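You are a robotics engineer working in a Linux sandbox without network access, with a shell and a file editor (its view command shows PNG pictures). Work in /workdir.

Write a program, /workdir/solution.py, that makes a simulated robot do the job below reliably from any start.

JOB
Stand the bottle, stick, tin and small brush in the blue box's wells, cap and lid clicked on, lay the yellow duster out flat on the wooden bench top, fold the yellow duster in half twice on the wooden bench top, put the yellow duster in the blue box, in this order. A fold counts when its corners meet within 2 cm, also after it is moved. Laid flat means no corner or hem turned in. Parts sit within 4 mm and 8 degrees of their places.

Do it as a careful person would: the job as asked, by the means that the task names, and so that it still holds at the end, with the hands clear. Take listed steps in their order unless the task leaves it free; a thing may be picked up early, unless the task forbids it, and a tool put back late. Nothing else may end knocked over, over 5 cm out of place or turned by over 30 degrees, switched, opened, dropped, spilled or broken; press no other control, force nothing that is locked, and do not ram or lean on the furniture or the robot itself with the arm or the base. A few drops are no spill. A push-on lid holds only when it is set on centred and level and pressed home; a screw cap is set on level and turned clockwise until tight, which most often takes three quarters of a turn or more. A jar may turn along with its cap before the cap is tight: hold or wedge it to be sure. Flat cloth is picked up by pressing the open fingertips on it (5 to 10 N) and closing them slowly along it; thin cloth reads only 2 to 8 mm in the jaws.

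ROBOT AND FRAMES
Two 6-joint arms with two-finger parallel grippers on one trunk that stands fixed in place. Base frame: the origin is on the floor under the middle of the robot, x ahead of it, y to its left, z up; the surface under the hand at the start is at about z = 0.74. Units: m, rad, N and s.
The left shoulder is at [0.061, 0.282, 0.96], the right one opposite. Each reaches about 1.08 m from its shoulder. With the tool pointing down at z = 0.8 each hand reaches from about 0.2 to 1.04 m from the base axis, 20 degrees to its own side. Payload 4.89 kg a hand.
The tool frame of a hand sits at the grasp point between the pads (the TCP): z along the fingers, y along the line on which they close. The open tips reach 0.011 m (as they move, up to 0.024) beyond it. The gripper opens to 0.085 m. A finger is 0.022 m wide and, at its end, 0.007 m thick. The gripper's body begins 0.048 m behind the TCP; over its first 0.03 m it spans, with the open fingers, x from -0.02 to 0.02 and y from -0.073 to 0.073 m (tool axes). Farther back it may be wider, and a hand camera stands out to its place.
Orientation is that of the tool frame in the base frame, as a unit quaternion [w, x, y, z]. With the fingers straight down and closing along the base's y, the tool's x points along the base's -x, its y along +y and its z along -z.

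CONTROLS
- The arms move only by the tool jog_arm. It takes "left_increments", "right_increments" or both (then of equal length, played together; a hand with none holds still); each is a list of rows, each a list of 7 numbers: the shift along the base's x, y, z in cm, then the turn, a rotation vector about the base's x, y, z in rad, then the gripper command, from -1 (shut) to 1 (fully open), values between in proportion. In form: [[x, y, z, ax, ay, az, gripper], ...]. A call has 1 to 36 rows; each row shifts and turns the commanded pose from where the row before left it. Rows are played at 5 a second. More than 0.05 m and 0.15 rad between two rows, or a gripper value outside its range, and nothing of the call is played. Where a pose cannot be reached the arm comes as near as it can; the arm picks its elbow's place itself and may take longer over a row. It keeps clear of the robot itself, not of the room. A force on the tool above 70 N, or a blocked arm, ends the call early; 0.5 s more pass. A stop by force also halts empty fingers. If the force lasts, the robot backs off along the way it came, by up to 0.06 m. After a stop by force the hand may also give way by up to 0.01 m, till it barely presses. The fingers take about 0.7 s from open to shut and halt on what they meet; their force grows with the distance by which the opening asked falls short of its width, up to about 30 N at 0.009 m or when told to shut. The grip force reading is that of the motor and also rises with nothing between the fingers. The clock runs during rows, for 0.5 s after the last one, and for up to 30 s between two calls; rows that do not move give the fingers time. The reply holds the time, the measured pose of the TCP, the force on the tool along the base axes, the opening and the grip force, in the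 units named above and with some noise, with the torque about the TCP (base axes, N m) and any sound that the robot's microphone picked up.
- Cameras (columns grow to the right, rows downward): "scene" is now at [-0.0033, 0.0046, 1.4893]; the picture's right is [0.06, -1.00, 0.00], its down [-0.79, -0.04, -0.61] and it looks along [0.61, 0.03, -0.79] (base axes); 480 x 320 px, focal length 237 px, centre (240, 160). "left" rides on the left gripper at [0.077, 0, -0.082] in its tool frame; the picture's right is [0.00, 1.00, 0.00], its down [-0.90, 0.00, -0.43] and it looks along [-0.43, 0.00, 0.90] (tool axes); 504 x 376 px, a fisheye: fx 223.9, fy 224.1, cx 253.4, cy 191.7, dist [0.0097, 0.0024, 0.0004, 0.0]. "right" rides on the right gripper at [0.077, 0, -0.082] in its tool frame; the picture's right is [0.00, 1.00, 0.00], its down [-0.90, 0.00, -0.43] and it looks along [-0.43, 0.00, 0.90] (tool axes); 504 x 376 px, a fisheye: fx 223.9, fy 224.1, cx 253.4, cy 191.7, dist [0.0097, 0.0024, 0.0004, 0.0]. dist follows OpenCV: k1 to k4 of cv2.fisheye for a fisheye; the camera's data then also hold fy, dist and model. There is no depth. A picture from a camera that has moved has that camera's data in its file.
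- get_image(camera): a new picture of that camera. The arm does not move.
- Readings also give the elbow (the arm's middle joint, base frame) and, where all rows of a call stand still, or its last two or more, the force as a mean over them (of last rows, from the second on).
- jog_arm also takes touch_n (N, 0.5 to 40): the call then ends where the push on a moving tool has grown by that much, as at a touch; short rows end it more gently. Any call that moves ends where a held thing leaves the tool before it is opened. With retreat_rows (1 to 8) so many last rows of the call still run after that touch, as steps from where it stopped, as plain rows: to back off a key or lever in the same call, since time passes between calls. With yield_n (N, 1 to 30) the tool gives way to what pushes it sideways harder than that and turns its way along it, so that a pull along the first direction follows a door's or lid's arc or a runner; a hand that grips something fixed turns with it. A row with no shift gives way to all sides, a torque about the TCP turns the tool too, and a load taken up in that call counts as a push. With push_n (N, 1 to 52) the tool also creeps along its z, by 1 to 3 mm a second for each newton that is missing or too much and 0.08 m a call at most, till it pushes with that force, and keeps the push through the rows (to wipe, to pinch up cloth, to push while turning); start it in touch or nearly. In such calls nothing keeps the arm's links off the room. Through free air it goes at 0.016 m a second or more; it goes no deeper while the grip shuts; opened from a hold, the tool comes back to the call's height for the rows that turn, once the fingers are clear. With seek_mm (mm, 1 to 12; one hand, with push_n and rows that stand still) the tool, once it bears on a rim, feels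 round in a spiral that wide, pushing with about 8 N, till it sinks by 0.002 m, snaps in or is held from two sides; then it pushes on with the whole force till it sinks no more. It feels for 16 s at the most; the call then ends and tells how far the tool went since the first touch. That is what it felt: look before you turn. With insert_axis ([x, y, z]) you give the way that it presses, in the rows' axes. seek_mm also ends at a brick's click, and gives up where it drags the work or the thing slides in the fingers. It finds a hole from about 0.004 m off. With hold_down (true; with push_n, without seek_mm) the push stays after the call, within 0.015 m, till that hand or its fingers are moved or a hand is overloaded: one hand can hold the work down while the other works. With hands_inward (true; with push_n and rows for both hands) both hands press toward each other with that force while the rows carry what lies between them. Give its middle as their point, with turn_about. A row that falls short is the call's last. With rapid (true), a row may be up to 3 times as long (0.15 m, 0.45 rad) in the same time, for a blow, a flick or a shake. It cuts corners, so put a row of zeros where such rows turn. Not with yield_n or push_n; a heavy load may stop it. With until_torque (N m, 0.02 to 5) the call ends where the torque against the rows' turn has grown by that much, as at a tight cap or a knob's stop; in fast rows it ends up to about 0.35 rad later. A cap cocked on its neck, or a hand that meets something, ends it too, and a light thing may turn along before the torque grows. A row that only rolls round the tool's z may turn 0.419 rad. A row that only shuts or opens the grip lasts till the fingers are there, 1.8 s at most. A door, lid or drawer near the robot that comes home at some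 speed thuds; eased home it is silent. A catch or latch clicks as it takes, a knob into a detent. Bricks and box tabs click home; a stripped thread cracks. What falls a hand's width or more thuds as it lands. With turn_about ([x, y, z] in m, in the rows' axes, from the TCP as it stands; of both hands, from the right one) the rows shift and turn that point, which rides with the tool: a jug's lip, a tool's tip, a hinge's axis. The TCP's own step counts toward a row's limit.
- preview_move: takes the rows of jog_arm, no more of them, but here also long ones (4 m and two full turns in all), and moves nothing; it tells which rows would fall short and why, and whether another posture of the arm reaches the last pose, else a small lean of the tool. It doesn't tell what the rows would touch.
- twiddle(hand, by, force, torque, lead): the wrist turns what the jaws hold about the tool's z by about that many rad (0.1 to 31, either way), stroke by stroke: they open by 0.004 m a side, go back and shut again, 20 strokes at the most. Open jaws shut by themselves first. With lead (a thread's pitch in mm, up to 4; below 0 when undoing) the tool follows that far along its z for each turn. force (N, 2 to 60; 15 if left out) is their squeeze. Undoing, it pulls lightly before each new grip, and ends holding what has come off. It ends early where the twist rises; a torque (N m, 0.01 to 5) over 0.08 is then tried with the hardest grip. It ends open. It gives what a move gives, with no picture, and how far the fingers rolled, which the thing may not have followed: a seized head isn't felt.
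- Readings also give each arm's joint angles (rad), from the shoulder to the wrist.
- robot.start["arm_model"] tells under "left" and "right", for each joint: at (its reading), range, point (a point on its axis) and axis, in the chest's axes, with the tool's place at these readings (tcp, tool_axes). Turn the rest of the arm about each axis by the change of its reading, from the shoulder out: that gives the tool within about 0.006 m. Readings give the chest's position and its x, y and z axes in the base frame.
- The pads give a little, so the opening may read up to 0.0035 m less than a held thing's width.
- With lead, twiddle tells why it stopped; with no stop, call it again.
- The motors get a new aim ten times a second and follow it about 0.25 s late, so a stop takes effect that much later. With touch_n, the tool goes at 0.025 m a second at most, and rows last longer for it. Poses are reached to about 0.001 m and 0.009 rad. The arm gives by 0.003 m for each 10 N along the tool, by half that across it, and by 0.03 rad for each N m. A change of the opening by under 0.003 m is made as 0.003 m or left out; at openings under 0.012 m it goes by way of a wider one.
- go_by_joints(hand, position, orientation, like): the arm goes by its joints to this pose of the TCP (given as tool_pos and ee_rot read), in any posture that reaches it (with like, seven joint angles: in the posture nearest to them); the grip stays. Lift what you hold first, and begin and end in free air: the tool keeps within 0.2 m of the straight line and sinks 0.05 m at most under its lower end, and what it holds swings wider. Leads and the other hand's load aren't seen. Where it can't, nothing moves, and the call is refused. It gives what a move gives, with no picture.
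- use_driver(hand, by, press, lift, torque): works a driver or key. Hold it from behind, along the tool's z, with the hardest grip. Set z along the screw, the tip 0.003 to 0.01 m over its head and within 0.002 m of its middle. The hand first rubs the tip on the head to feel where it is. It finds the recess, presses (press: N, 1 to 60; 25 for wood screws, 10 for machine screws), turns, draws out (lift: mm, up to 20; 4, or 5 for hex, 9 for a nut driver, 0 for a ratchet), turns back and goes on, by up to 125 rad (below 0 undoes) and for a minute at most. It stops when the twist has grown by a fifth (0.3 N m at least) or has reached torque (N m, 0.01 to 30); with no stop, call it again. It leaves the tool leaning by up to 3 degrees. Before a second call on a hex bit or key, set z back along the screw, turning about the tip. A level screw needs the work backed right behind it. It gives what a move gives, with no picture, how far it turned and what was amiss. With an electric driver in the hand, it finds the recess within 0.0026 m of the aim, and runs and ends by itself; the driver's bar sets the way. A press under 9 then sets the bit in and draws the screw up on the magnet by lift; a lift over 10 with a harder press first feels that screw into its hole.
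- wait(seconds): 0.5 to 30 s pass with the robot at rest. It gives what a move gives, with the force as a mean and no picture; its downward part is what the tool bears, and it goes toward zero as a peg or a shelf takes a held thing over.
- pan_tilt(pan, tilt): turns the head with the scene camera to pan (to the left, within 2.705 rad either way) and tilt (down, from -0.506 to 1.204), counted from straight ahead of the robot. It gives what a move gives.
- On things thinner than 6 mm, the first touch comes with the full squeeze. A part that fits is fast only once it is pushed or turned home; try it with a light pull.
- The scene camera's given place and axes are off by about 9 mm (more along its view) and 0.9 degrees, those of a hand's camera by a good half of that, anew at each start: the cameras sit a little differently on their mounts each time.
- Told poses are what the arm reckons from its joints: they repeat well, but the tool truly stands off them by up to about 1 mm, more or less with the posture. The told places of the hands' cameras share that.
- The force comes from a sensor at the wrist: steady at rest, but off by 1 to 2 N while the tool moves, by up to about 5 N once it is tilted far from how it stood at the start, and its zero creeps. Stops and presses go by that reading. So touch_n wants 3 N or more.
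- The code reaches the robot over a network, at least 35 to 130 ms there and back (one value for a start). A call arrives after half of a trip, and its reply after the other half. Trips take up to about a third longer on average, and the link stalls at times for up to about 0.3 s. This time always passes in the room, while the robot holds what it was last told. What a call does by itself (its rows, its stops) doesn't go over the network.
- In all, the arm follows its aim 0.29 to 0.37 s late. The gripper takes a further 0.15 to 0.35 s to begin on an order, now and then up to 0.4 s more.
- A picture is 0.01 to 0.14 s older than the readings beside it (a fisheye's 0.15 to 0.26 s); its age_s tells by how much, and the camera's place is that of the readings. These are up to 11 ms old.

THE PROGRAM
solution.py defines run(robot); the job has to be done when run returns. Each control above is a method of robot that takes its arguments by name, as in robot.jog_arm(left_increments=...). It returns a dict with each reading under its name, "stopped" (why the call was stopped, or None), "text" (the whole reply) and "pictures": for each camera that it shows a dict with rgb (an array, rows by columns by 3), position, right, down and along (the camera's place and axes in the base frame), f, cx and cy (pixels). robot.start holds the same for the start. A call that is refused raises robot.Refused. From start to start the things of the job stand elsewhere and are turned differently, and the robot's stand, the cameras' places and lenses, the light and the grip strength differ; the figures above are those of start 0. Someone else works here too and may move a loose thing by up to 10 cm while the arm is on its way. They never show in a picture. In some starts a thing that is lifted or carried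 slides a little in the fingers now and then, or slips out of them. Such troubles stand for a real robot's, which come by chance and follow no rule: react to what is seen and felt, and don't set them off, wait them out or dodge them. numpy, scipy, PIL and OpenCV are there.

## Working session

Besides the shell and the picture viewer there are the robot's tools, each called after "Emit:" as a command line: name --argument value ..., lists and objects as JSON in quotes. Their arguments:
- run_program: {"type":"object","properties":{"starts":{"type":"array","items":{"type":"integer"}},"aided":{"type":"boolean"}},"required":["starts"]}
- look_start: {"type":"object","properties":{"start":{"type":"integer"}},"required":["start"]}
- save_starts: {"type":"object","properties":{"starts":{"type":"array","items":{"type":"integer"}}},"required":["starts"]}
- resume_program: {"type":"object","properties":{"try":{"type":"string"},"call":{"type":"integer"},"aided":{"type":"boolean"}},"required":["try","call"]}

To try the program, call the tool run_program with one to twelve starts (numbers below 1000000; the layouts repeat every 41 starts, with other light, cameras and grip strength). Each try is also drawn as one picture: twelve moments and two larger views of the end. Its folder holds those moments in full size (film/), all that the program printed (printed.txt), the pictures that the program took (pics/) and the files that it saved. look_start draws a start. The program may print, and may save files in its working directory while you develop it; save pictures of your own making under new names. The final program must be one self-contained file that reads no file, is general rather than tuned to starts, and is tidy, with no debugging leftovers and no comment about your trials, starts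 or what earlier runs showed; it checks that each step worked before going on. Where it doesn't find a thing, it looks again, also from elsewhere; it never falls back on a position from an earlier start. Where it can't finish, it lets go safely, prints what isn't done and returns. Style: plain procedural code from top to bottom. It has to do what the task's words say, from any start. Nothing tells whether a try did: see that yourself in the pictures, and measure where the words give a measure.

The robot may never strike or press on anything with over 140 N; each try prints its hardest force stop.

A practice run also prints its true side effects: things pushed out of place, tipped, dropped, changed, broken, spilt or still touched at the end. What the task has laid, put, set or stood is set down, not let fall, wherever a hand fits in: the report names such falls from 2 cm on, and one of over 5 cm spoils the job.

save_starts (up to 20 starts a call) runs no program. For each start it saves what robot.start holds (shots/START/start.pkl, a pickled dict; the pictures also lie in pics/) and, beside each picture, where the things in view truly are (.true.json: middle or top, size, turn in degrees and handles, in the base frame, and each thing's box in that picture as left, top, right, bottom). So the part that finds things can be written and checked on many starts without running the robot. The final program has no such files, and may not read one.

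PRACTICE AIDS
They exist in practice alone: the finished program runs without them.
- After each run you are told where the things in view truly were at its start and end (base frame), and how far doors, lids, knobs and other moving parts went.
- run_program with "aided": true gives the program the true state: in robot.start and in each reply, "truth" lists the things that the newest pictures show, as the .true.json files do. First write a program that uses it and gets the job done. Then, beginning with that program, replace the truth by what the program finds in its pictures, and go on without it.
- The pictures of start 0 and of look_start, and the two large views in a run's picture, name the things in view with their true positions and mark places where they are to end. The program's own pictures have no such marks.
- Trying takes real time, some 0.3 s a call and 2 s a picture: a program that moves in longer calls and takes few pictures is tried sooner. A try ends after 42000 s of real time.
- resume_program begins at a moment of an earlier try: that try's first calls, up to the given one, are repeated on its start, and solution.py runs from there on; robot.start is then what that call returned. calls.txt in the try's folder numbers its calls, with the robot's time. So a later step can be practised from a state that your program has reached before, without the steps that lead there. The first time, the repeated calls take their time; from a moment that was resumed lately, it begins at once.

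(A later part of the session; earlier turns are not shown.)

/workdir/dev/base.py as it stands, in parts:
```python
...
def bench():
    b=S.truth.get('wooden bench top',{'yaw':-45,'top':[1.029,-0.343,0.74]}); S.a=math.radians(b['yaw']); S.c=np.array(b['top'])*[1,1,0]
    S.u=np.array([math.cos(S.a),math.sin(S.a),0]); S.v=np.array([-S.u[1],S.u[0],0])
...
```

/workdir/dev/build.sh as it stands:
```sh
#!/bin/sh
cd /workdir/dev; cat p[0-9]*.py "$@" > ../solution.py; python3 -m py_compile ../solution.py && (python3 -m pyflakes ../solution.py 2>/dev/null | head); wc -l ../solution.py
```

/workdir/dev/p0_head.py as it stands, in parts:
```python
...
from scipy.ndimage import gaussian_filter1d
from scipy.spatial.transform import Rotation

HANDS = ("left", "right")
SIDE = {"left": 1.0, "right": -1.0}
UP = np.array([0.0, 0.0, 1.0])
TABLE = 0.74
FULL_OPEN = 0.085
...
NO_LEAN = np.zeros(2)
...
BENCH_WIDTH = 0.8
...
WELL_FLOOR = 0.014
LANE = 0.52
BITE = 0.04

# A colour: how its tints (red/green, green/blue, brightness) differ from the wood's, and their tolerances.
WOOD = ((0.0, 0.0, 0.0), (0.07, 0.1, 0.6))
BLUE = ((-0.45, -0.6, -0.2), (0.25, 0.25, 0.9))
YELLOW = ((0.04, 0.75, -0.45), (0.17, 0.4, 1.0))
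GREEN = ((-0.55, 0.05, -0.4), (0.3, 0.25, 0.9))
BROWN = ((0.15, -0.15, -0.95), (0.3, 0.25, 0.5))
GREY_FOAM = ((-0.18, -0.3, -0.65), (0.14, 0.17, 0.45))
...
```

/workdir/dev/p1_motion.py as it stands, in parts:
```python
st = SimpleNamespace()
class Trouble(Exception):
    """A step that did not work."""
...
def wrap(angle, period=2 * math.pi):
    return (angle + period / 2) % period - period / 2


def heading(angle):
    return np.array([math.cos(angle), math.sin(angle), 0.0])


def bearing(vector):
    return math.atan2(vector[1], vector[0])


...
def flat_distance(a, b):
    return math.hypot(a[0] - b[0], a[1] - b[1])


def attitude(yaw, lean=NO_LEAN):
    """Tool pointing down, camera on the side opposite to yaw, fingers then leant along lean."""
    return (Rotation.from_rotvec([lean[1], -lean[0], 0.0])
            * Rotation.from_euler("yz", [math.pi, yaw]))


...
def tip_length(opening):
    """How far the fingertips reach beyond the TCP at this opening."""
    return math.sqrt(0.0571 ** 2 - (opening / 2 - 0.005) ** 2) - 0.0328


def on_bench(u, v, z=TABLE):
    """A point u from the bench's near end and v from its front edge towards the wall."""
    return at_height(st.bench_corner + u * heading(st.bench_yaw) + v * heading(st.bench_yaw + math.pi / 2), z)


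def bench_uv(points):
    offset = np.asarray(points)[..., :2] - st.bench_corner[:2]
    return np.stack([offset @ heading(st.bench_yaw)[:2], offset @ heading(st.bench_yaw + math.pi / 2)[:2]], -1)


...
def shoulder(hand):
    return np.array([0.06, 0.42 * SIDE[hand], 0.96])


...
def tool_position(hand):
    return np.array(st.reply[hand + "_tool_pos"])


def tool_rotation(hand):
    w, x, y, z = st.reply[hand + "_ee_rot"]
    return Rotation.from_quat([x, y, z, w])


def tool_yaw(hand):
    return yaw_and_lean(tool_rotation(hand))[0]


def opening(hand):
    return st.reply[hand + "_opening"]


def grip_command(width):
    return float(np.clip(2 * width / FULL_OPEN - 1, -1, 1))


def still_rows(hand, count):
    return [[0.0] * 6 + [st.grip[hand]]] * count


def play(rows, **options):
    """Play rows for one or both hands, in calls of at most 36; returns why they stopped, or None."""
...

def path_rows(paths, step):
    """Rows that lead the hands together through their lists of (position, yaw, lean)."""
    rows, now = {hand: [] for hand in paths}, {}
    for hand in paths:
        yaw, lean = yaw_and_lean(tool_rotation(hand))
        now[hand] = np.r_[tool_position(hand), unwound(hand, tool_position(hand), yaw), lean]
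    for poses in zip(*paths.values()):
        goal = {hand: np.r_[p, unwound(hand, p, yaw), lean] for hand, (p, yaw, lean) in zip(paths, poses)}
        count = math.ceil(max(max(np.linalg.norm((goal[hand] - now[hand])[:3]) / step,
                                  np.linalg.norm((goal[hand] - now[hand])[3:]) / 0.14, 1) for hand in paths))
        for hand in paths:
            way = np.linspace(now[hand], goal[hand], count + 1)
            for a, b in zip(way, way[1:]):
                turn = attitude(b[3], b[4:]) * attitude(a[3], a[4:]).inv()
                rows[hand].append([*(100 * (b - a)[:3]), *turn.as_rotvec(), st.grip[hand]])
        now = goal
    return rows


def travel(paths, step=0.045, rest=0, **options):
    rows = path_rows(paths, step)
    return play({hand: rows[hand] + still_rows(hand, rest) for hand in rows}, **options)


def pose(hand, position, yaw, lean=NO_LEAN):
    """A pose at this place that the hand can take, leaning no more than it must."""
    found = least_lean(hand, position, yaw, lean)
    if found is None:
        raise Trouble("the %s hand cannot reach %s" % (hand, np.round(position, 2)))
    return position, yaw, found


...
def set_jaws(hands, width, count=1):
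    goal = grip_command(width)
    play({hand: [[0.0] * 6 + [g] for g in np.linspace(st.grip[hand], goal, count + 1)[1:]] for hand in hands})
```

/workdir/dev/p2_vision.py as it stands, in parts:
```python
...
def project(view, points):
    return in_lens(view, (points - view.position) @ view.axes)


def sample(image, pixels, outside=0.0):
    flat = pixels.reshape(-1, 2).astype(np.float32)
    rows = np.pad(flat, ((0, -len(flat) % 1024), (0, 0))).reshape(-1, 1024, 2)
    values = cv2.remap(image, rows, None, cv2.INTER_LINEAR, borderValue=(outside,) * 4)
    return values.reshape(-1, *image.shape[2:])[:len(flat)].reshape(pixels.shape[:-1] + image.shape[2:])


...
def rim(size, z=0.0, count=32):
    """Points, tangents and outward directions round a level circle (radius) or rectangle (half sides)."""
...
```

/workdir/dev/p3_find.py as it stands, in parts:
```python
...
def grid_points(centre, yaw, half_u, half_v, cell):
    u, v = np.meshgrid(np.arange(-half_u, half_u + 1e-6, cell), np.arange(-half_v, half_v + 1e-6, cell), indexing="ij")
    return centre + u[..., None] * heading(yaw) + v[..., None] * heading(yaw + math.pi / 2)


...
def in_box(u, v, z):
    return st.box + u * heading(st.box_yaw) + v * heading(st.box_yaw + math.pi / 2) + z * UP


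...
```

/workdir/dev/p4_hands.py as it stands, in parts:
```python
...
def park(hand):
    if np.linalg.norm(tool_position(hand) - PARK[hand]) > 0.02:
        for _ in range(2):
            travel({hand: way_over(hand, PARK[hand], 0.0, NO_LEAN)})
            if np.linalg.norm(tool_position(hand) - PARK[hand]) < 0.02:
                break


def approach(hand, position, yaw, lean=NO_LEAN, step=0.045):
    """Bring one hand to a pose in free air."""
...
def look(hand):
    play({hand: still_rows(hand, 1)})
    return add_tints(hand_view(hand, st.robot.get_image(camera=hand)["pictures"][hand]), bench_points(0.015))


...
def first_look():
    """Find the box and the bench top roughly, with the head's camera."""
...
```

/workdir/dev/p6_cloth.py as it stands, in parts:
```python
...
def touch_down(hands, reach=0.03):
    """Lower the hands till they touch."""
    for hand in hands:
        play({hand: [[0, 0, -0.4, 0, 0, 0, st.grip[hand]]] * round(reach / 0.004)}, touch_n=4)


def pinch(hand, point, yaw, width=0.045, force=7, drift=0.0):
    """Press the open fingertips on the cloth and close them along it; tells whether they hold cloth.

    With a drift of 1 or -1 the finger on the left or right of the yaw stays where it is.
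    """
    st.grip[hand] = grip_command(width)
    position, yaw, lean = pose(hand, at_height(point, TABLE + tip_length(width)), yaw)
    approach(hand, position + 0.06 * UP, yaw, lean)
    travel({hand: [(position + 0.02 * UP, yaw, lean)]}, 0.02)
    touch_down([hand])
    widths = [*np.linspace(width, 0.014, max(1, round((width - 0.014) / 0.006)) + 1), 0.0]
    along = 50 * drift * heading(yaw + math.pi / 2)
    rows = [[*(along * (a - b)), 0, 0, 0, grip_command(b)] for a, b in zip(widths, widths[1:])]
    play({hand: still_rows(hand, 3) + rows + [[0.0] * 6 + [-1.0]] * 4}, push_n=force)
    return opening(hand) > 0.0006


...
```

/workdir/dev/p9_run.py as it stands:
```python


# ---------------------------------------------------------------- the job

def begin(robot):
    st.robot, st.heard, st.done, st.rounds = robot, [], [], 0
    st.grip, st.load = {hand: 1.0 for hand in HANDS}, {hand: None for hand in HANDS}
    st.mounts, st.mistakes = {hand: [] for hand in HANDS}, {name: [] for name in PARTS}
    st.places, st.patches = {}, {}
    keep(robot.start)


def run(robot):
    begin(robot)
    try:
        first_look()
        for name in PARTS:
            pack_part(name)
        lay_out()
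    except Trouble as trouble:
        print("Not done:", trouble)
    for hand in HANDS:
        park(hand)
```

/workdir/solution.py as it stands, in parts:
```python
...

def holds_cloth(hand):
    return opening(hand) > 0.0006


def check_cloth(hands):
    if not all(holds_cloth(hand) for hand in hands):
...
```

View /tmp/m.png

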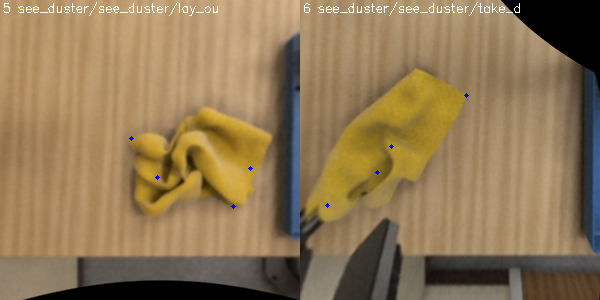

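```bash
cd /workdir/runs; for r in 022 025 032 033 034 036 038; do echo "== $r"; cut -c1-170 ${r}_start13/printed.txt | head -14; done; tail -3 042_start10/calls.txt; ls 042_start10
```

```text
== 022
start -421 -48 4 | -429 234 9 | -721 265 7 | -725 -39 19 open 0.95
shifted -465 -50 4 | -470 235 8 | -764 265 -1 | -774 -39 1 open 0.95
[-0.7792  0.2489  0.8226] [-0.782  -0.0235  0.8188]
 t=315 left [-0.7983  0.2484  0.8366] F [1.6, 1.5, 2.6] op 0.0 gf 34.8
 t=315 right [-0.8013 -0.0231  0.8324] F [1.1, 2.7, 2.1] op 0.0 gf 32.1
clamped -465 -50 4 | -470 235 8 | -764 265 -1 | -774 -39 1 open 0.95
hang -465 -50 4 | -470 235 8 | -764 265 -1 | -774 -39 1 open 0.95
laid -465 -50 4 | -470 235 8 | -764 265 -1 | -774 -39 1 open 0.95
 t=324 left [-0.498   0.2589  0.8181] F [-0.3, 0.3, 0.1] op 0.0 gf 34.5
 t=324 right [-0.4562 -0.0103  0.8193] F [0.0, -0.5, 0.2] op 0.0 gf 32.5
depth 0.062355420624004294 yaw -0.032546642618122436
folded -465 -50 4 | -470 235 8 | -764 265 -2 | -774 -39 1 open 0.95
 t=329 left [-0.724   0.2488  0.7664] F [1.9, 1.5, 2.8] op 0.0 gf 35.1
 t=329 right [-0.7335 -0.024   0.7651] F [1.3, 1.9, 2.3] op 0.0 gf 32.4
== 025
start -722 -87 69 | -797 193 62 | -812 202 347 | -772 -71 347 open 0.12
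laid -725 -65 6 | -760 227 -18 | -521 276 71 | -480 4 73 open 0.84
folded -730 -69 7 | -743 230 0 | -749 213 32 | -716 -62 32 open 0.46
 t=334 left [-0.7551  0.221   0.7771] F [1.5, 1.7, 2.4] op 0.0018 gf 43.7
 t=334 right [-0.7229 -0.05    0.7771] F [0.7, 1.7, 1.9] op 0.0021 gf 44.2
out -730 -69 6 | -742 234 0 | -771 223 -16 | -736 -69 22 open 0.52
fold1 -0.730 -0.069 0.746 | -0.742 0.234 0.740 | -0.771 0.224 0.725 | -0.736 -0.069 0.762 open 0.52 top 0.762
== 032
start -465 -50 4 | -470 235 8 | -764 265 -1 | -774 -39 1 open 0.95
 t=314 left [-0.7688  0.2195  0.7586] F [2.7, -0.6, 9.7] op 0.0021 gf 43.6
 t=314 right [-0.769   0.0055  0.7552] F [2.0, 2.3, 2.6] op 0.0021 gf 43.3
clamped -468 -51 4 | -480 241 8 | -770 261 13 | -764 -23 24 open 0.92
{'left': np.float64(0.021744130653805375), 'right': np.float64(0.02717348637262181)}
{'left': np.float64(0.013382430462657746), 'right': np.float64(0.023281925399269543)}
mid -468 -51 4 | -480 241 8 | -634 252 116 | -622 -37 122 open 0.57
end -463 -50 4 | -480 241 8 | -503 245 29 | -497 -45 35 open 0.5
[-0.5012  0.202   0.7508] [-0.5027 -0.0116  0.7503]
open -461 -51 1 | -479 242 8 | -462 240 14 | -477 -46 3 open 0.5
fold1 -0.461 -0.051 0.741 | -0.479 0.242 0.748 | -0.462 0.240 0.754 | -0.477 -0.046 0.743 open 0.5 top 0.762
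== 033
start -461 -51 1 | -479 242 8 | -462 240 14 | -477 -46 3 open 0.5
turned -386 170 1 | -680 175 8 | -680 192 13 | -391 158 2 open 0.5
shifted -473 170 1 | -766 176 -10 | -765 191 -7 | -477 159 2 open 0.48
== 034
start -473 170 1 | -766 176 -10 | -765 191 -7 | -477 159 2 open 0.48
 t=363 left [-0.7716  0.1154  0.7466] F [-0.1, 3.2, 2.7] op 0.0101 gf 39.5
clamped -473 170 1 | -767 173 -11 | -770 189 -3 | -477 159 2 open 0.48
mid -473 170 1 | -728 183 5 | -632 180 109 | -477 159 2 open 0.39
end -473 170 1 | -653 192 1 | -477 163 30 | -470 161 1 open 0.31
[-0.5     0.0998  0.7541]
open -473 170 1 | -651 188 1 | -467 164 17 | -469 161 1 open 0.31
fold2 -473 170 1 | -651 188 1 | -467 164 17 | -469 161 1 open 0.31
== 036
start -473 170 1 | -766 176 -10 | -765 191 -7 | -477 159 2 open 0.48
STOP stopped in row 1 (right hand): the force on the tool passed its limit at 72 N (the readings are from after the
 t=368 left [-0.7605  0.1539  0.7749] F [0.8, 2.7, 4.1] op 0.0563 gf 0.0
 t=368 right [-0.7542  0.0526  0.7458] F [-0.1, 8.7, -6.3] op 0.057 gf 4.6
clamped -473 170 1 | -761 170 20 | -764 189 22 | -477 159 2 open 0.48
mid -474 170 1 | -624 162 94 | -629 179 100 | -479 160 2 open 0.31
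end -475 171 1 | -499 154 24 | -499 172 29 | -468 160 1 open 0.23
[-0.4986  0.1398  0.7547]
open -475 171 1 | -475 163 12 | -469 172 15 | -465 163 1 open 0.24
fold2 -0.475 0.171 0.741 | -0.475 0.163 0.751 | -0.469 0.173 0.754 | -0.465 0.163 0.741 open 0.24 top 0.773
== 038
start -475 171 1 | -475 163 11 | -469 173 14 | -465 163 1 open 0.24
 t=390 left [-0.6276  0.1051  0.7639] F [-0.2, 0.5, -0.1] op 0.0553 gf 0.1
 t=394 left [-0.6009  0.1054  0.7666] F [-1.8, 2.2, 7.2] op 0.0024 gf 43.7
pinched -476 172 1 | -475 161 11 | -468 171 13 | -466 163 2 open 0.24
hang -576 175 42 | -549 158 47 | -546 167 37 | -563 165 38 open 0.07
over -578 -164 43 | -549 -182 48 | -547 -170 39 | -564 -173 38 open 0.07
down -546 -165 5 | -528 -181 8 | -530 -170 13 | -532 -174 6 open 0.25
open -546 -165 5 | -528 -181 8 | -530 -169 13 | -532 -174 7 open 0.26
box -546 -165 5 | -528 -181 8 | -530 -169 13 | -532 -174 7 open 0.26
222 420.7 s jog_arm
223 425.9 s jog_arm
224 432.0 s jog_arm
calls.txt
film
film.png
log.pkl
pics
printed.txt
solution.py
```

```bash
cd /workdir/runs; ls 032_start13/pics | grep png | tr '\n' ' '; ls 036_start13/pics | grep png| tr '\n' ' '; rm -f /tmp/m.png; python3 - <<'E'
import cv2,glob,numpy as np
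a=[f for f in sorted(glob.glob('032_start13/pics/*.png')) if 'scene' not in f][-7:]
b=[f for f in sorted(glob.glob('036_start13/pics/*.png')) if 'scene' not in f][-8:]
def c(f):
    im=cv2.imread(f)[20:320,102:402].copy(); cv2.putText(im,f[:3]+f[-14:],(2,12),0,0.45,(255,255,255)); return im
ims=[c(f) for f in a+[a[-1]]+b]
cv2.imwrite('/tmp/m.png',np.vstack([np.hstack(ims[k:k+4]) for k in range(0,16,4)]))
E
```

```text
248_left.png 249_scene.png 252_left.png 253_right.png 255_left.png 257_left.png 259_left.png 261_left.png 265_left.png 284_left.png 285_scene.png 289_left.png 290_right.png 292_left.png 293_right.png 295_left.png 298_left.png 300_left.png 303_left.png 
```

View /tmp/m.png

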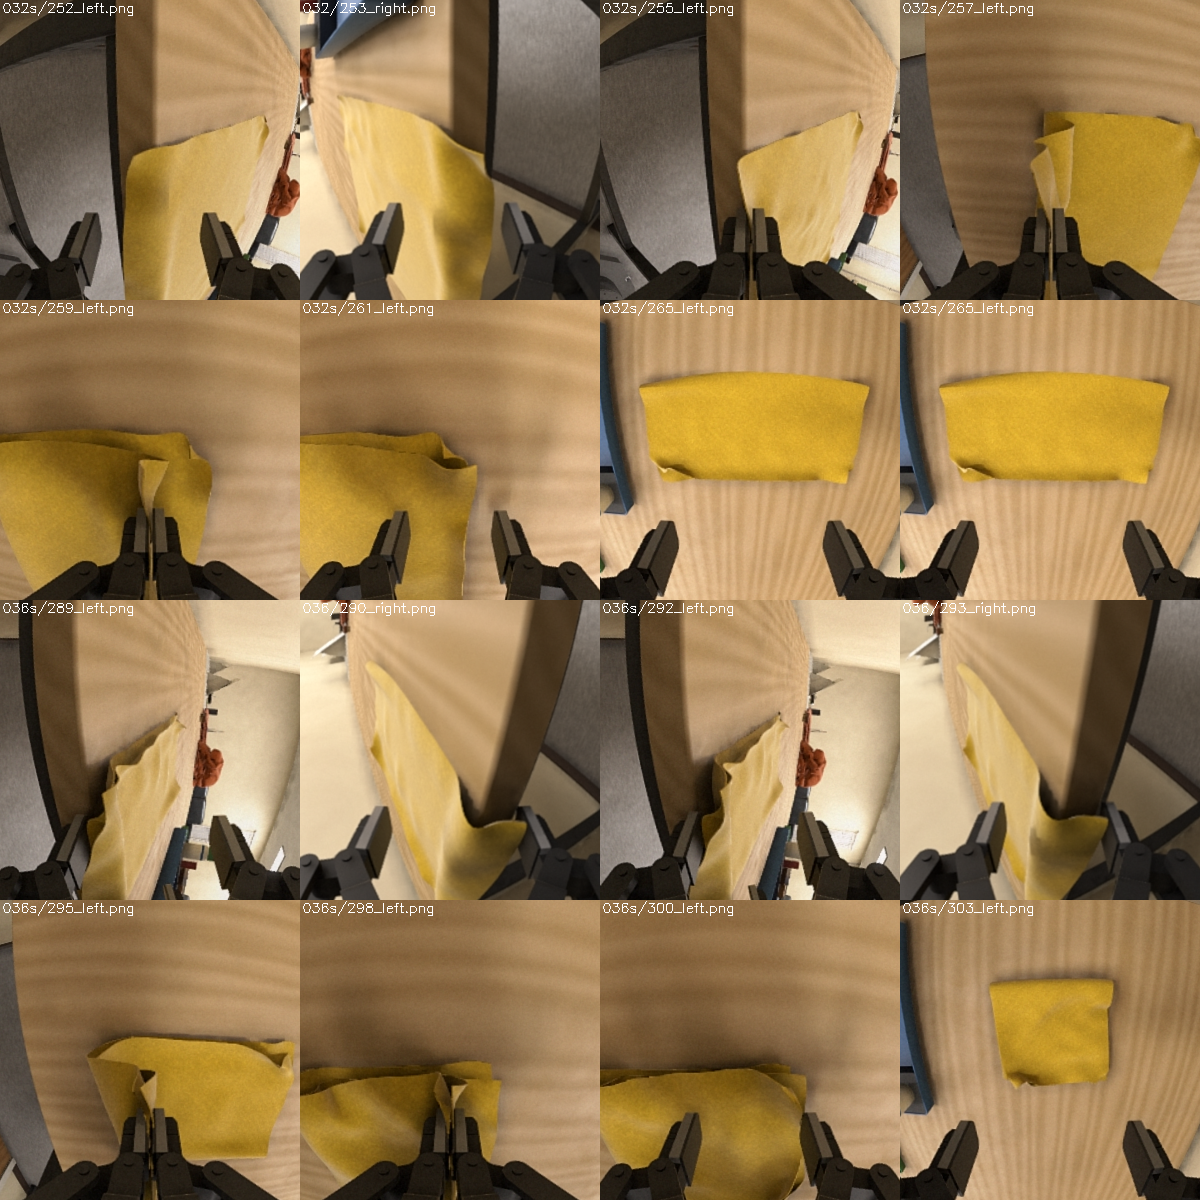

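```bash
cd /workdir/dev; cat > p7_flat.py <<'E'


# ---------------------------------------------------------------- seeing the duster

def duster_outline(view):
    """The outline, as u and v on the bench, of the largest yellow patch in the view."""
    points = grid_points(on_bench(0.25, BENCH_WIDTH / 2, TABLE + 0.003), st.bench_yaw, 0.35, BENCH_WIDTH / 2, 0.001)
    tint = sample(view.tint, project(view, points), np.nan)
    mask = cv2.morphologyEx(np.uint8((tint[..., 1] > 0.27) & (tint[..., 0] > -0.2)), cv2.MORPH_OPEN, np.ones((3, 3)))
    outlines = cv2.findContours(mask, cv2.RETR_EXTERNAL, cv2.CHAIN_APPROX_NONE)[0]
    outline = max(outlines, key=cv2.contourArea, default=None)
    if outline is None or cv2.contourArea(outline) < 3000:
        raise Trouble("the duster is not to be seen")
    return bench_uv(points[outline[:, 0, 1], outline[:, 0, 0]])


def see_duster(hand, place, height=0.36, yaw=0.0):
    """Look down on this place of the bench; returns the duster's outline."""
    st.grip[hand] = 1.0
    yaw += st.bench_yaw
    approach(hand, *pose(hand, on_bench(*place, TABLE + height) + 0.06 * heading(yaw), yaw))
    return duster_outline(look(hand))


def plane_axes(yaw):
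    return np.array([heading(yaw)[:2], heading(yaw + math.pi / 2)[:2]])


def sharpest_tip(outline):
    """The point of the outline's hull with the least cloth round about it."""
    disc = np.concatenate([rim(radius, 0.0, 36)[0][:, :2] for radius in (0.025, 0.04)])
    border = np.float32(outline[::4])
    return min(cv2.convexHull(border)[:, 0],
               key=lambda tip: sum(cv2.pointPolygonTest(border, tuple(spot), False) > 0 for spot in tip + disc))


def shape_of(outline):
    """The rectangle that fits the outline, the outline's near and far corners on each hand's side, and the worst gap."""
    middle, _, angle = cv2.minAreaRect(np.float32(outline))
    yaw = wrap(math.radians(angle), math.pi / 2)

    def misfit(numbers):
        return np.max(np.abs((outline - numbers[:2]) @ plane_axes(numbers[2]).T) - numbers[3:], 1)

    guess = [*middle, yaw, *np.abs((outline - middle) @ plane_axes(yaw).T).max(0)]
    numbers = least_squares(misfit, guess, loss="soft_l1", f_scale=0.001).x
    ideal = numbers[:2] + (numbers[3:] * [[-1, 1], [-1, -1], [1, 1], [1, -1]]) @ plane_axes(numbers[2])
    corners = outline[np.linalg.norm(ideal[:, None] - outline, axis=2).argmin(1)]
    return SimpleNamespace(middle=numbers[:2], yaw=numbers[2], sides=2 * numbers[3:],
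                           near=dict(zip(HANDS, corners[:2])), far=dict(zip(HANDS, corners[2:])),
                           gap=max(np.linalg.norm(corners - ideal, axis=1).max(), np.abs(misfit(numbers)).max()))


# ---------------------------------------------------------------- laying the duster out

def bench_lean(lean):
    return lean @ plane_axes(st.bench_yaw)


def tip_pose(hand, place, height, yaw, lean=NO_LEAN):
    """The pose with the shut fingertips at this height over a place; place, yaw and lean count from the bench."""
    tip, yaw, lean = on_bench(*place, TABLE + height), st.bench_yaw + yaw, bench_lean(lean)
    _, _, lean = pose(hand, tip - attitude(yaw, lean).apply([0, 0, tip_length(0.0)]), yaw, lean)
    return tip - attitude(yaw, lean).apply([0, 0, tip_length(0.0)]), yaw, lean


def tip_place(hand):
    return bench_uv(tool_position(hand) + tool_rotation(hand).apply([0, 0, tip_length(0.0)]))


def span_held():
    return flat_distance(tip_place("left"), tip_place("right"))


def lead(paths, step=0.03):
    """Lead the hands through their poses, and make sure that they got there."""
    stopped = travel(paths, step)
    if stopped or any(np.linalg.norm(tool_position(hand) - paths[hand][-1][0]) > 0.012 for hand in paths):
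        raise Trouble(stopped or "the hands did not get where they should")


def carry(hand, stations, step=0.03):
    """Lead one hand with the cloth through stations of (place, height, yaw)."""
    lead({hand: [tip_pose(hand, *station) for station in stations]}, step)


def carry_between(span, stations, step=0.03):
    """Lead both hands, span apart and facing each other, through stations of (middle, height, yaw of the right)."""
    lead({hand: [tip_pose(hand, middle + SIDE[hand] * span / 2 * heading(yaw)[:2], height, yaw + math.pi * (hand == "left"))
                 for middle, height, yaw in stations] for hand in HANDS}, step)


def lift_and_stretch(middle, height, yaw):
    """Lift the duster with both hands and draw them apart till it is taut; returns a span just short of that."""
    left, right = tip_place("left"), tip_place("right")
    carry_between(max(span_held() - 0.015, 0.17),
                  [((left + right) / 2, height / 2, bearing(left - right)), (middle, height, yaw)], 0.04)
    along = 0.4 * heading(st.bench_yaw + yaw)
    play({hand: [[*(SIDE[hand] * along), 0, 0, 0, -1.0]] * 25 for hand in HANDS}, touch_n=3.5)
    return span_held() - 0.012


def lift_off(hands):
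    play({hand: [[0, 0, 2.5, 0, 0, 0, st.grip[hand]]] * 3 for hand in hands})


def let_go(hands):
    set_jaws(hands, 0.05)
    lift_off(hands)


def take_tip(hand, outline, tip):
    """Pinch the duster just inside a tip of its outline."""
    inward = bearing(outline[np.abs(np.linalg.norm(outline - tip, axis=1) - 0.045) < 0.003].mean(0) - tip)
    for bite, width in ((BITE, 0.045), (BITE + 0.008, 0.06)):
        if pinch(hand, on_bench(*(tip + bite * heading(inward)[:2])), st.bench_yaw + inward, width):
            return
        let_go([hand])
    raise Trouble("the fingers did not catch the duster")


def take_diagonal(outline):
    """Hang the duster from a tip and lay it down trailing: its tail is a corner. Ends holding two opposite ones."""
    tip, yaw, landing = sharpest_tip(outline), -math.pi / 4, np.array([0.37, st.lane - 0.115])
    along = heading(yaw)[:2]
    for _ in range(4):
        take_tip("left", outline, tip)
        carry("left", [(tip_place("left"), 0.25, tool_yaw("left") - st.bench_yaw), (landing, 0.42, yaw)], 0.045)
        carry("left", [(landing - way * along, height, yaw)
                       for way, height in ((0.0, 0.4), (0.1, 0.32), (0.22, 0.2), (0.31, 0.1), (0.37, 0.04))], 0.035)
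        outline = see_duster("right", landing - 0.08 * along, 0.24, yaw + math.pi)
        tip = outline[np.argmax(outline @ along)]
        if flat_distance(tip, tip_place("left")) > 0.32:
            take_tip("right", outline, tip)
            return
        let_go(["left"])
        park("right")
    raise Trouble("no corner of the duster was found")


def take_neighbour():
    """Lay the duster down as a triangle; the left hand then takes its apex, a neighbour of the right hand's corner."""
    across, apex, yaw = heading(math.pi / 4)[:2], np.array([0.09, st.lane - 0.14]), 3 * math.pi / 4
    span = lift_and_stretch(apex + 0.03 * across, 0.27, yaw)
    carry_between(span, [(apex + way * across, height, yaw)
                         for way, height in ((0.0, 0.23), (0.07, 0.17), (0.16, 0.09), (0.24, 0.03))], 0.025)
    let_go(["left"])
    outline = see_duster("left", apex + 0.04 * across, 0.25)
    take_tip("left", outline, outline[np.argmin(outline @ across)])


def lay_sheet():
    """Draw the duster, hanging from two corners, along the bench top till those corners hang over its end."""
    span = lift_and_stretch(np.array([0.26, st.lane]), 0.33, math.pi / 2)
    if not 0.2 < span < 0.3:
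        raise Trouble("the hands do not hold two neighbouring corners")
    carry_between(span, [(np.array([u, st.lane]), height, math.pi / 2) for u, height in
                         ((0.29, 0.3), (0.22, 0.24), (0.12, 0.14), (0.02, 0.05), (-0.045, 0.02))], 0.025)
    let_go(["left"])
    outline = see_duster("left", (0.12, st.lane + 0.03))
    if cv2.contourArea(np.float32(outline)) < 0.045:
        raise Trouble("the duster did not open out")
    let_go(["right"])
    park("right")
    return shape_of(outline)


def slide(place, yaw, by, turn=0.0):
    """Press the left hand's open fingertips on the flat duster, and shift and turn it with them."""
    st.grip["left"] = 1.0
    position, yaw, lean = pose("left", on_bench(*place, TABLE + tip_length(FULL_OPEN) + 0.022), st.bench_yaw + yaw)
    approach("left", position + 0.03 * UP, yaw, lean)
    travel({"left": [(position, yaw, lean)]}, 0.02)
    touch_down(["left"])
    count = max(2, math.ceil(np.linalg.norm(by) / 0.012), math.ceil(abs(turn) / 0.08))
    step = [*(100 * by @ plane_axes(st.bench_yaw) / count), 0, 0, 0, turn / count, 1.0]
    play({"left": still_rows("left", 2) + [step] * count + still_rows("left", 1)}, push_n=4)
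    lift_off(["left"])


def see_shape(middle, length):
    """The duster's shape, seen from no higher than its length asks."""
    return shape_of(see_duster("left", middle, 0.09 + length))


def put_duster_down():
    """Leave the duster on the bench top, whichever hands hold it."""
    holding = [hand for hand in HANDS if st.grip[hand] == -1]
    if len(holding) == 2:
        carry_between(span_held(), [(np.array([0.18, st.lane]), height, math.pi / 2) for height in (0.3, 0.04)])
    elif holding:
        yaw = tool_yaw(holding[0]) - st.bench_yaw
        carry(holding[0], [(np.array([u, st.lane - 0.08]), height, yaw) for u, height in ((0.1, 0.25), (0.3, 0.04))])
    let_go(HANDS)


def lay_out():
    """Lay the duster out flat; returns its shape."""
    park("right")
    take_diagonal(see_duster("left", (0.17, st.lane - 0.03)))
    take_neighbour()
    shape = lay_sheet()
    far = (shape.far["left"] + shape.far["right"]) / 2
    slide(far - [0.07, 0.0], 0.0, [DUSTER + 0.012, st.lane] - far, -shape.yaw)
    shape = see_shape((DUSTER / 2 + 0.012, st.lane), DUSTER)
    if min(shape.sides) < DUSTER - 0.02 or shape.gap > 0.022:
        raise Trouble("the duster does not lie flat")
    return shape
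E
cat > p8_fold.py <<'E'


# ---------------------------------------------------------------- folding the duster and putting it away

def hang_over_end(shape, lane):
    """Slide the duster till its near edge hangs a little over the bench's end; returns its shape, as if it lay flat."""
    hems = {hand: shape.far[hand] - shape.near[hand] for hand in HANDS}
    length, first_yaw = shape.sides[0], shape.yaw
    for _ in range(3):
        near = (shape.near["left"] + shape.near["right"]) / 2
        askew = bearing(shape.near["left"] - shape.near["right"]) - math.pi / 2
        place = near + min(0.09, 0.6 * length) * heading(askew)[:2]
        goal = np.array([min(0.09, 0.6 * length) - OVERHANG, lane])
        slide(place, 0.0, goal - place, -askew)
        shape = see_shape((length / 2, lane), length)
        shape.near = {hand: shape.far[hand] - hems[hand] @ plane_axes(shape.yaw - first_yaw) for hand in HANDS}
        if all(abs(shape.near[hand][0] + OVERHANG) < 0.005 for hand in HANDS):
            break
    return shape


def clamp_attitude(hand, tilt, splay):
    """Yaw and lean, counted from the bench, of jaws that point along it, tilted up from the vertical."""
    splay *= -SIDE[hand]
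    return splay - SIDE[hand] * math.pi / 2, tilt * heading(splay)[:2]


def scoop_pose(place, height, yaw, lean, width):
    """The pose in which the lower finger's tip is at this height over a place."""
    yaw, lean = st.bench_yaw + yaw, bench_lean(lean)
    _, y, z = attitude(yaw, lean).as_matrix().T
    return on_bench(*place, TABLE + height) + width / 2 * y * np.sign(y[2]) - tip_length(width) * z, yaw, lean


def can_follow(paths):
    rows = path_rows(paths, 1.0, 1.0)
    return "fall short" not in st.robot.preview_move(**{hand + "_increments": rows[hand] for hand in rows})["text"]


def clamp_edge(shape):
    """Scoop the overhanging edge up and take it flat between the jaws, near its ends; returns how the hands hold it."""
    width, across = 0.055, {hand: shape.near[hand][1] - SIDE[hand] * INSET for hand in HANDS}
    for hand in HANDS:
        st.grip[hand] = grip_command(width)
    lead({hand: [tip_pose(hand, (-0.02, across[hand] + 0.05 * SIDE[hand]), 0.17, *clamp_attitude(hand, 0.4, 0.2))]
          for hand in HANDS}, 0.045)
    for left, right in CLAMPS:
        holds = {"left": clamp_attitude("left", *left), "right": clamp_attitude("right", *right)}
        way_in = {hand: [scoop_pose((u, across[hand]), height, *holds[hand], width)
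                         for u, height in ((-0.045, 0.04), (-0.04, -0.026), (-0.012, -0.026))] for hand in HANDS}
        if can_follow(way_in):
            break
    else:
        raise Trouble("the hands cannot get at the duster's edge")
    lead(way_in)
    lead({hand: [scoop_pose((u, across[hand]), height, *holds[hand], width) for u, height in SCOOP] for hand in HANDS}, 0.008)
    rows = {}
    for hand in HANDS:
        widths = [width, 0.045, 0.035, 0.025, 0.014, 0.0]
        way = [tool_position(hand)] + [scoop_pose((SCOOP[-1][0], across[hand]), SCOOP[-1][1], *holds[hand], w)[0]
                                       for w in widths[1:]]
        rows[hand] = [[*(100 * (b - a)), 0, 0, 0, grip_command(w)] for a, b, w in zip(way, way[1:], widths[1:])]
        rows[hand] += [[0.0] * 6 + [-1.0]] * 4
    play(rows)
    if not all(holds_cloth(hand) for hand in HANDS):
        raise Trouble("the jaws did not catch the duster's edge")
    return holds


def blend(first, second, share):
    return tuple(a + share * (b - a) for a, b in zip(first, second))


def release_edge(way):
    """Open the jaws and brush the edge down along way with the finger behind it."""
    set_jaws(HANDS, 0.03)
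    step = [*(100 * way @ plane_axes(st.bench_yaw) / 4), 0.1, 0, 0, 0, grip_command(0.03)]
    play({hand: still_rows(hand, 2) + [step] * 4 for hand in HANDS})
    lift_off(HANDS)


def fold(shape, lane, thickness):
    """Fold the duster's near half over its far half; returns its new shape."""
    length, width = shape.sides
    shape = hang_over_end(shape, lane)
    holds, paths = clamp_edge(shape), {}
    for hand in HANDS:
        start = tip_place(hand)
        goal = shape.far[hand] - (start - shape.near[hand]) * [1, -1] - [LANDING, 0.0]
        upright = -SIDE[hand] * math.pi / 2, np.array([0.0, 0.3 * (hand == "right" and width < 0.2)])
        paths[hand] = [tip_pose(hand, start + share * (goal - start), height + share * thickness, *blend(holds[hand], upright, turned))
                       for share, height, turned in ((0.05, 0.035, 0.35), (0.2, 0.07, 0.7), (0.5, 0.085, 1), (0.75, 0.055, 1),
                                                     (0.9, 0.022, 1), (1, 0.01, 1))]
    lead(paths, 0.02)
    release_edge(np.array([0.045, 0.0]))
    park("right")
    shape = see_shape((0.7 * length, lane), max(length / 2, width) * 0.8)
    if shape.sides[0] > length / 2 + 0.012 or shape.sides[1] > width + 0.015:
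        raise Trouble("the corners of the fold do not meet")
    return shape


def quarter_turn(shape, lane):
    """Turn the folded duster so that its left edge is the near one; returns its new shape."""
    length = shape.sides[1]
    middle = np.array([length / 2 + 0.03, lane])
    slide(shape.middle, shape.yaw, middle - shape.middle, math.pi / 2 - shape.yaw)
    return see_shape(middle, length)


def put_in_box(shape, lane):
    """Carry the folded duster by its open edge, which keeps the corners together, and lay it in the box."""
    shape = hang_over_end(shape, lane)
    holds, paths = clamp_edge(shape), {}
    turn, span = st.box_yaw - st.bench_yaw, span_held()
    for hand in HANDS:
        start = tip_place(hand)
        upright = -SIDE[hand] * math.pi / 2, np.array([0.0, 0.3 * (hand == "right")])
        paths[hand] = [tip_pose(hand, start + [u, 0.0], height, *blend(holds[hand], upright, turned))
                       for u, height, turned in ((0.01, 0.04, 0.3), (0.06, 0.12, 0.6), (0.1, 0.2, 0.7))]
        for u, height, tilt in ((0.05, 0.2, 0.3), (0.05, 0.15, 0.3), (0.01, 0.11, 0.35), (-0.04, 0.06, 0.45), (-0.082, 0.026, 0.5)):
            paths[hand].append(tip_pose(hand, bench_uv(in_box(u, SIDE[hand] * span / 2, 0.0)), height, upright[0] + turn,
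                                        (upright[1] + [tilt, 0.0]) @ plane_axes(turn)))
    lead(paths, 0.02)
    release_edge(-0.015 * heading(turn)[:2])
    park("right")
    return shape_of(see_duster("left", bench_uv(in_box(-0.04, 0.0, 0.0)), 0.25))


def pack_duster():
    st.patches.pop("duster", None)
    st.lane = LANE
    for _ in range(2):
        try:
            shape = fold(lay_out(), st.lane, 0.003)
            shape = fold(quarter_turn(shape, st.lane - 0.04), st.lane - 0.04, 0.007)
            put_in_box(quarter_turn(shape, st.lane - 0.04), st.lane - 0.04)
            return
        except Trouble as trouble:
            print("duster:", trouble)
            put_duster_down()
    raise Trouble("the duster is not folded and in the box")
E
python3 - <<'E'
s=open('/workdir/dev/p0_head.py').read()
s=s.replace("LANE = 0.52\nBITE = 0.04\n","""LANE = 0.52
DUSTER = 0.305
BITE = 0.04
OVERHANG = 0.02
INSET = 0.026
LANDING = 0.008
CLAMPS = (((1.15, 0.0), (1.15, 0.0)), ((1.25, 0.0), (1.1, 0.25)), ((1.05, 0.0), (0.9, 0.25)), ((0.9, 0.1), (0.8, 0.35)))
SCOOP = ((-0.004, -0.026), (-0.005, -0.016), (-0.011, -0.005), (-0.009, 0.001), (-0.003, 0.002))
""").replace("from scipy.spatial","from scipy.optimize import least_squares\nfrom scipy.spatial")
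open('/workdir/dev/p0_head.py','w').write(s)
s=open('/workdir/dev/p1_motion.py').read()
s=s.replace("def path_rows(paths, step):","def path_rows(paths, step, turn_step=0.14):").replace("[3:]) / 0.14, 1)","[3:]) / turn_step, 1)")
s=s.replace("rows[hand].append([*(100 * (b - a)[:3]), *turn.as_rotvec(), st.grip[hand]])","rows[hand].append(np.r_[100 * (b - a)[:3], turn.as_rotvec(), st.grip[hand]].tolist())")
open('/workdir/dev/p1_motion.py','w').write(s)
s=open('/workdir/dev/p6_cloth.py').read()
s=s.replace("    return opening(hand) > 0.0006\n","    return holds_cloth(hand)\n").replace("def pinch(","def holds_cloth(hand):\n    return opening(hand) > 0.0005\n\n\ndef pinch(")
open('/workdir/dev/p6_cloth.py','w').write(s)
s=open('/workdir/dev/p9_run.py').read()
s=s.replace("lay_out()","pack_duster()")
open('/workdir/dev/p9_run.py','w').write(s)
E
cat > dbg_prev.py <<'E'
def _run(robot):
    begin(robot); first_look(); b=_T['wooden bench top']; st.bench_yaw=a=math.radians(b['yaw'])
    st.bench_corner=np.array(b['top'])-0.75*heading(a)-0.40*heading(a+math.pi/2)
    print(bench_uv(shoulder('left')).round(2))
    for name,across in (('F1',{'left':0.646,'right':0.394}),('F2',{'left':0.53,'right':0.43})):
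      try:
        lead({hand: [tip_pose(hand, (-0.02, across[hand] + 0.05 * SIDE[hand]), 0.17, *clamp_attitude(hand, 0.4, 0.2))] for hand in HANDS}, 0.045)
      except Trouble as t: print(t); continue
      st.grip={h:0.3 for h in HANDS}; out=''
      for left in ((1.3,0),(1.15,0),(1.0,0),(1.15,0.2)):
        for right in ((1.15,0),(1.0,0),(0.85,0),(1.15,0.25),(1.0,0.25),(0.85,0.25),(1.15,0.45),(0.9,0.45)):
            holds = {"left": clamp_attitude("left", *left), "right": clamp_attitude("right", *right)}
            way={hand: [scoop_pose((u, across[hand]), height, *holds[hand], 0.055) for u, height in ((-0.045, 0.04), (-0.04, -0.026), (-0.004, -0.026))] for hand in HANDS}
            rows=path_rows(way,1.0,1.0); t=robot.preview_move(**{h+'_increments':rows[h] for h in rows})['text']
            out+='o' if 'fall short' not in t else 'A' if 'other arm' in t else 'x'
            if out[-1]=='x': st.why=t
        out+=' '
      print(name,out)
    print(getattr(st,'why','')[:300])
E
./build.sh dbg.py dbg_prev.py
```

```text
1561 ../solution.py
```

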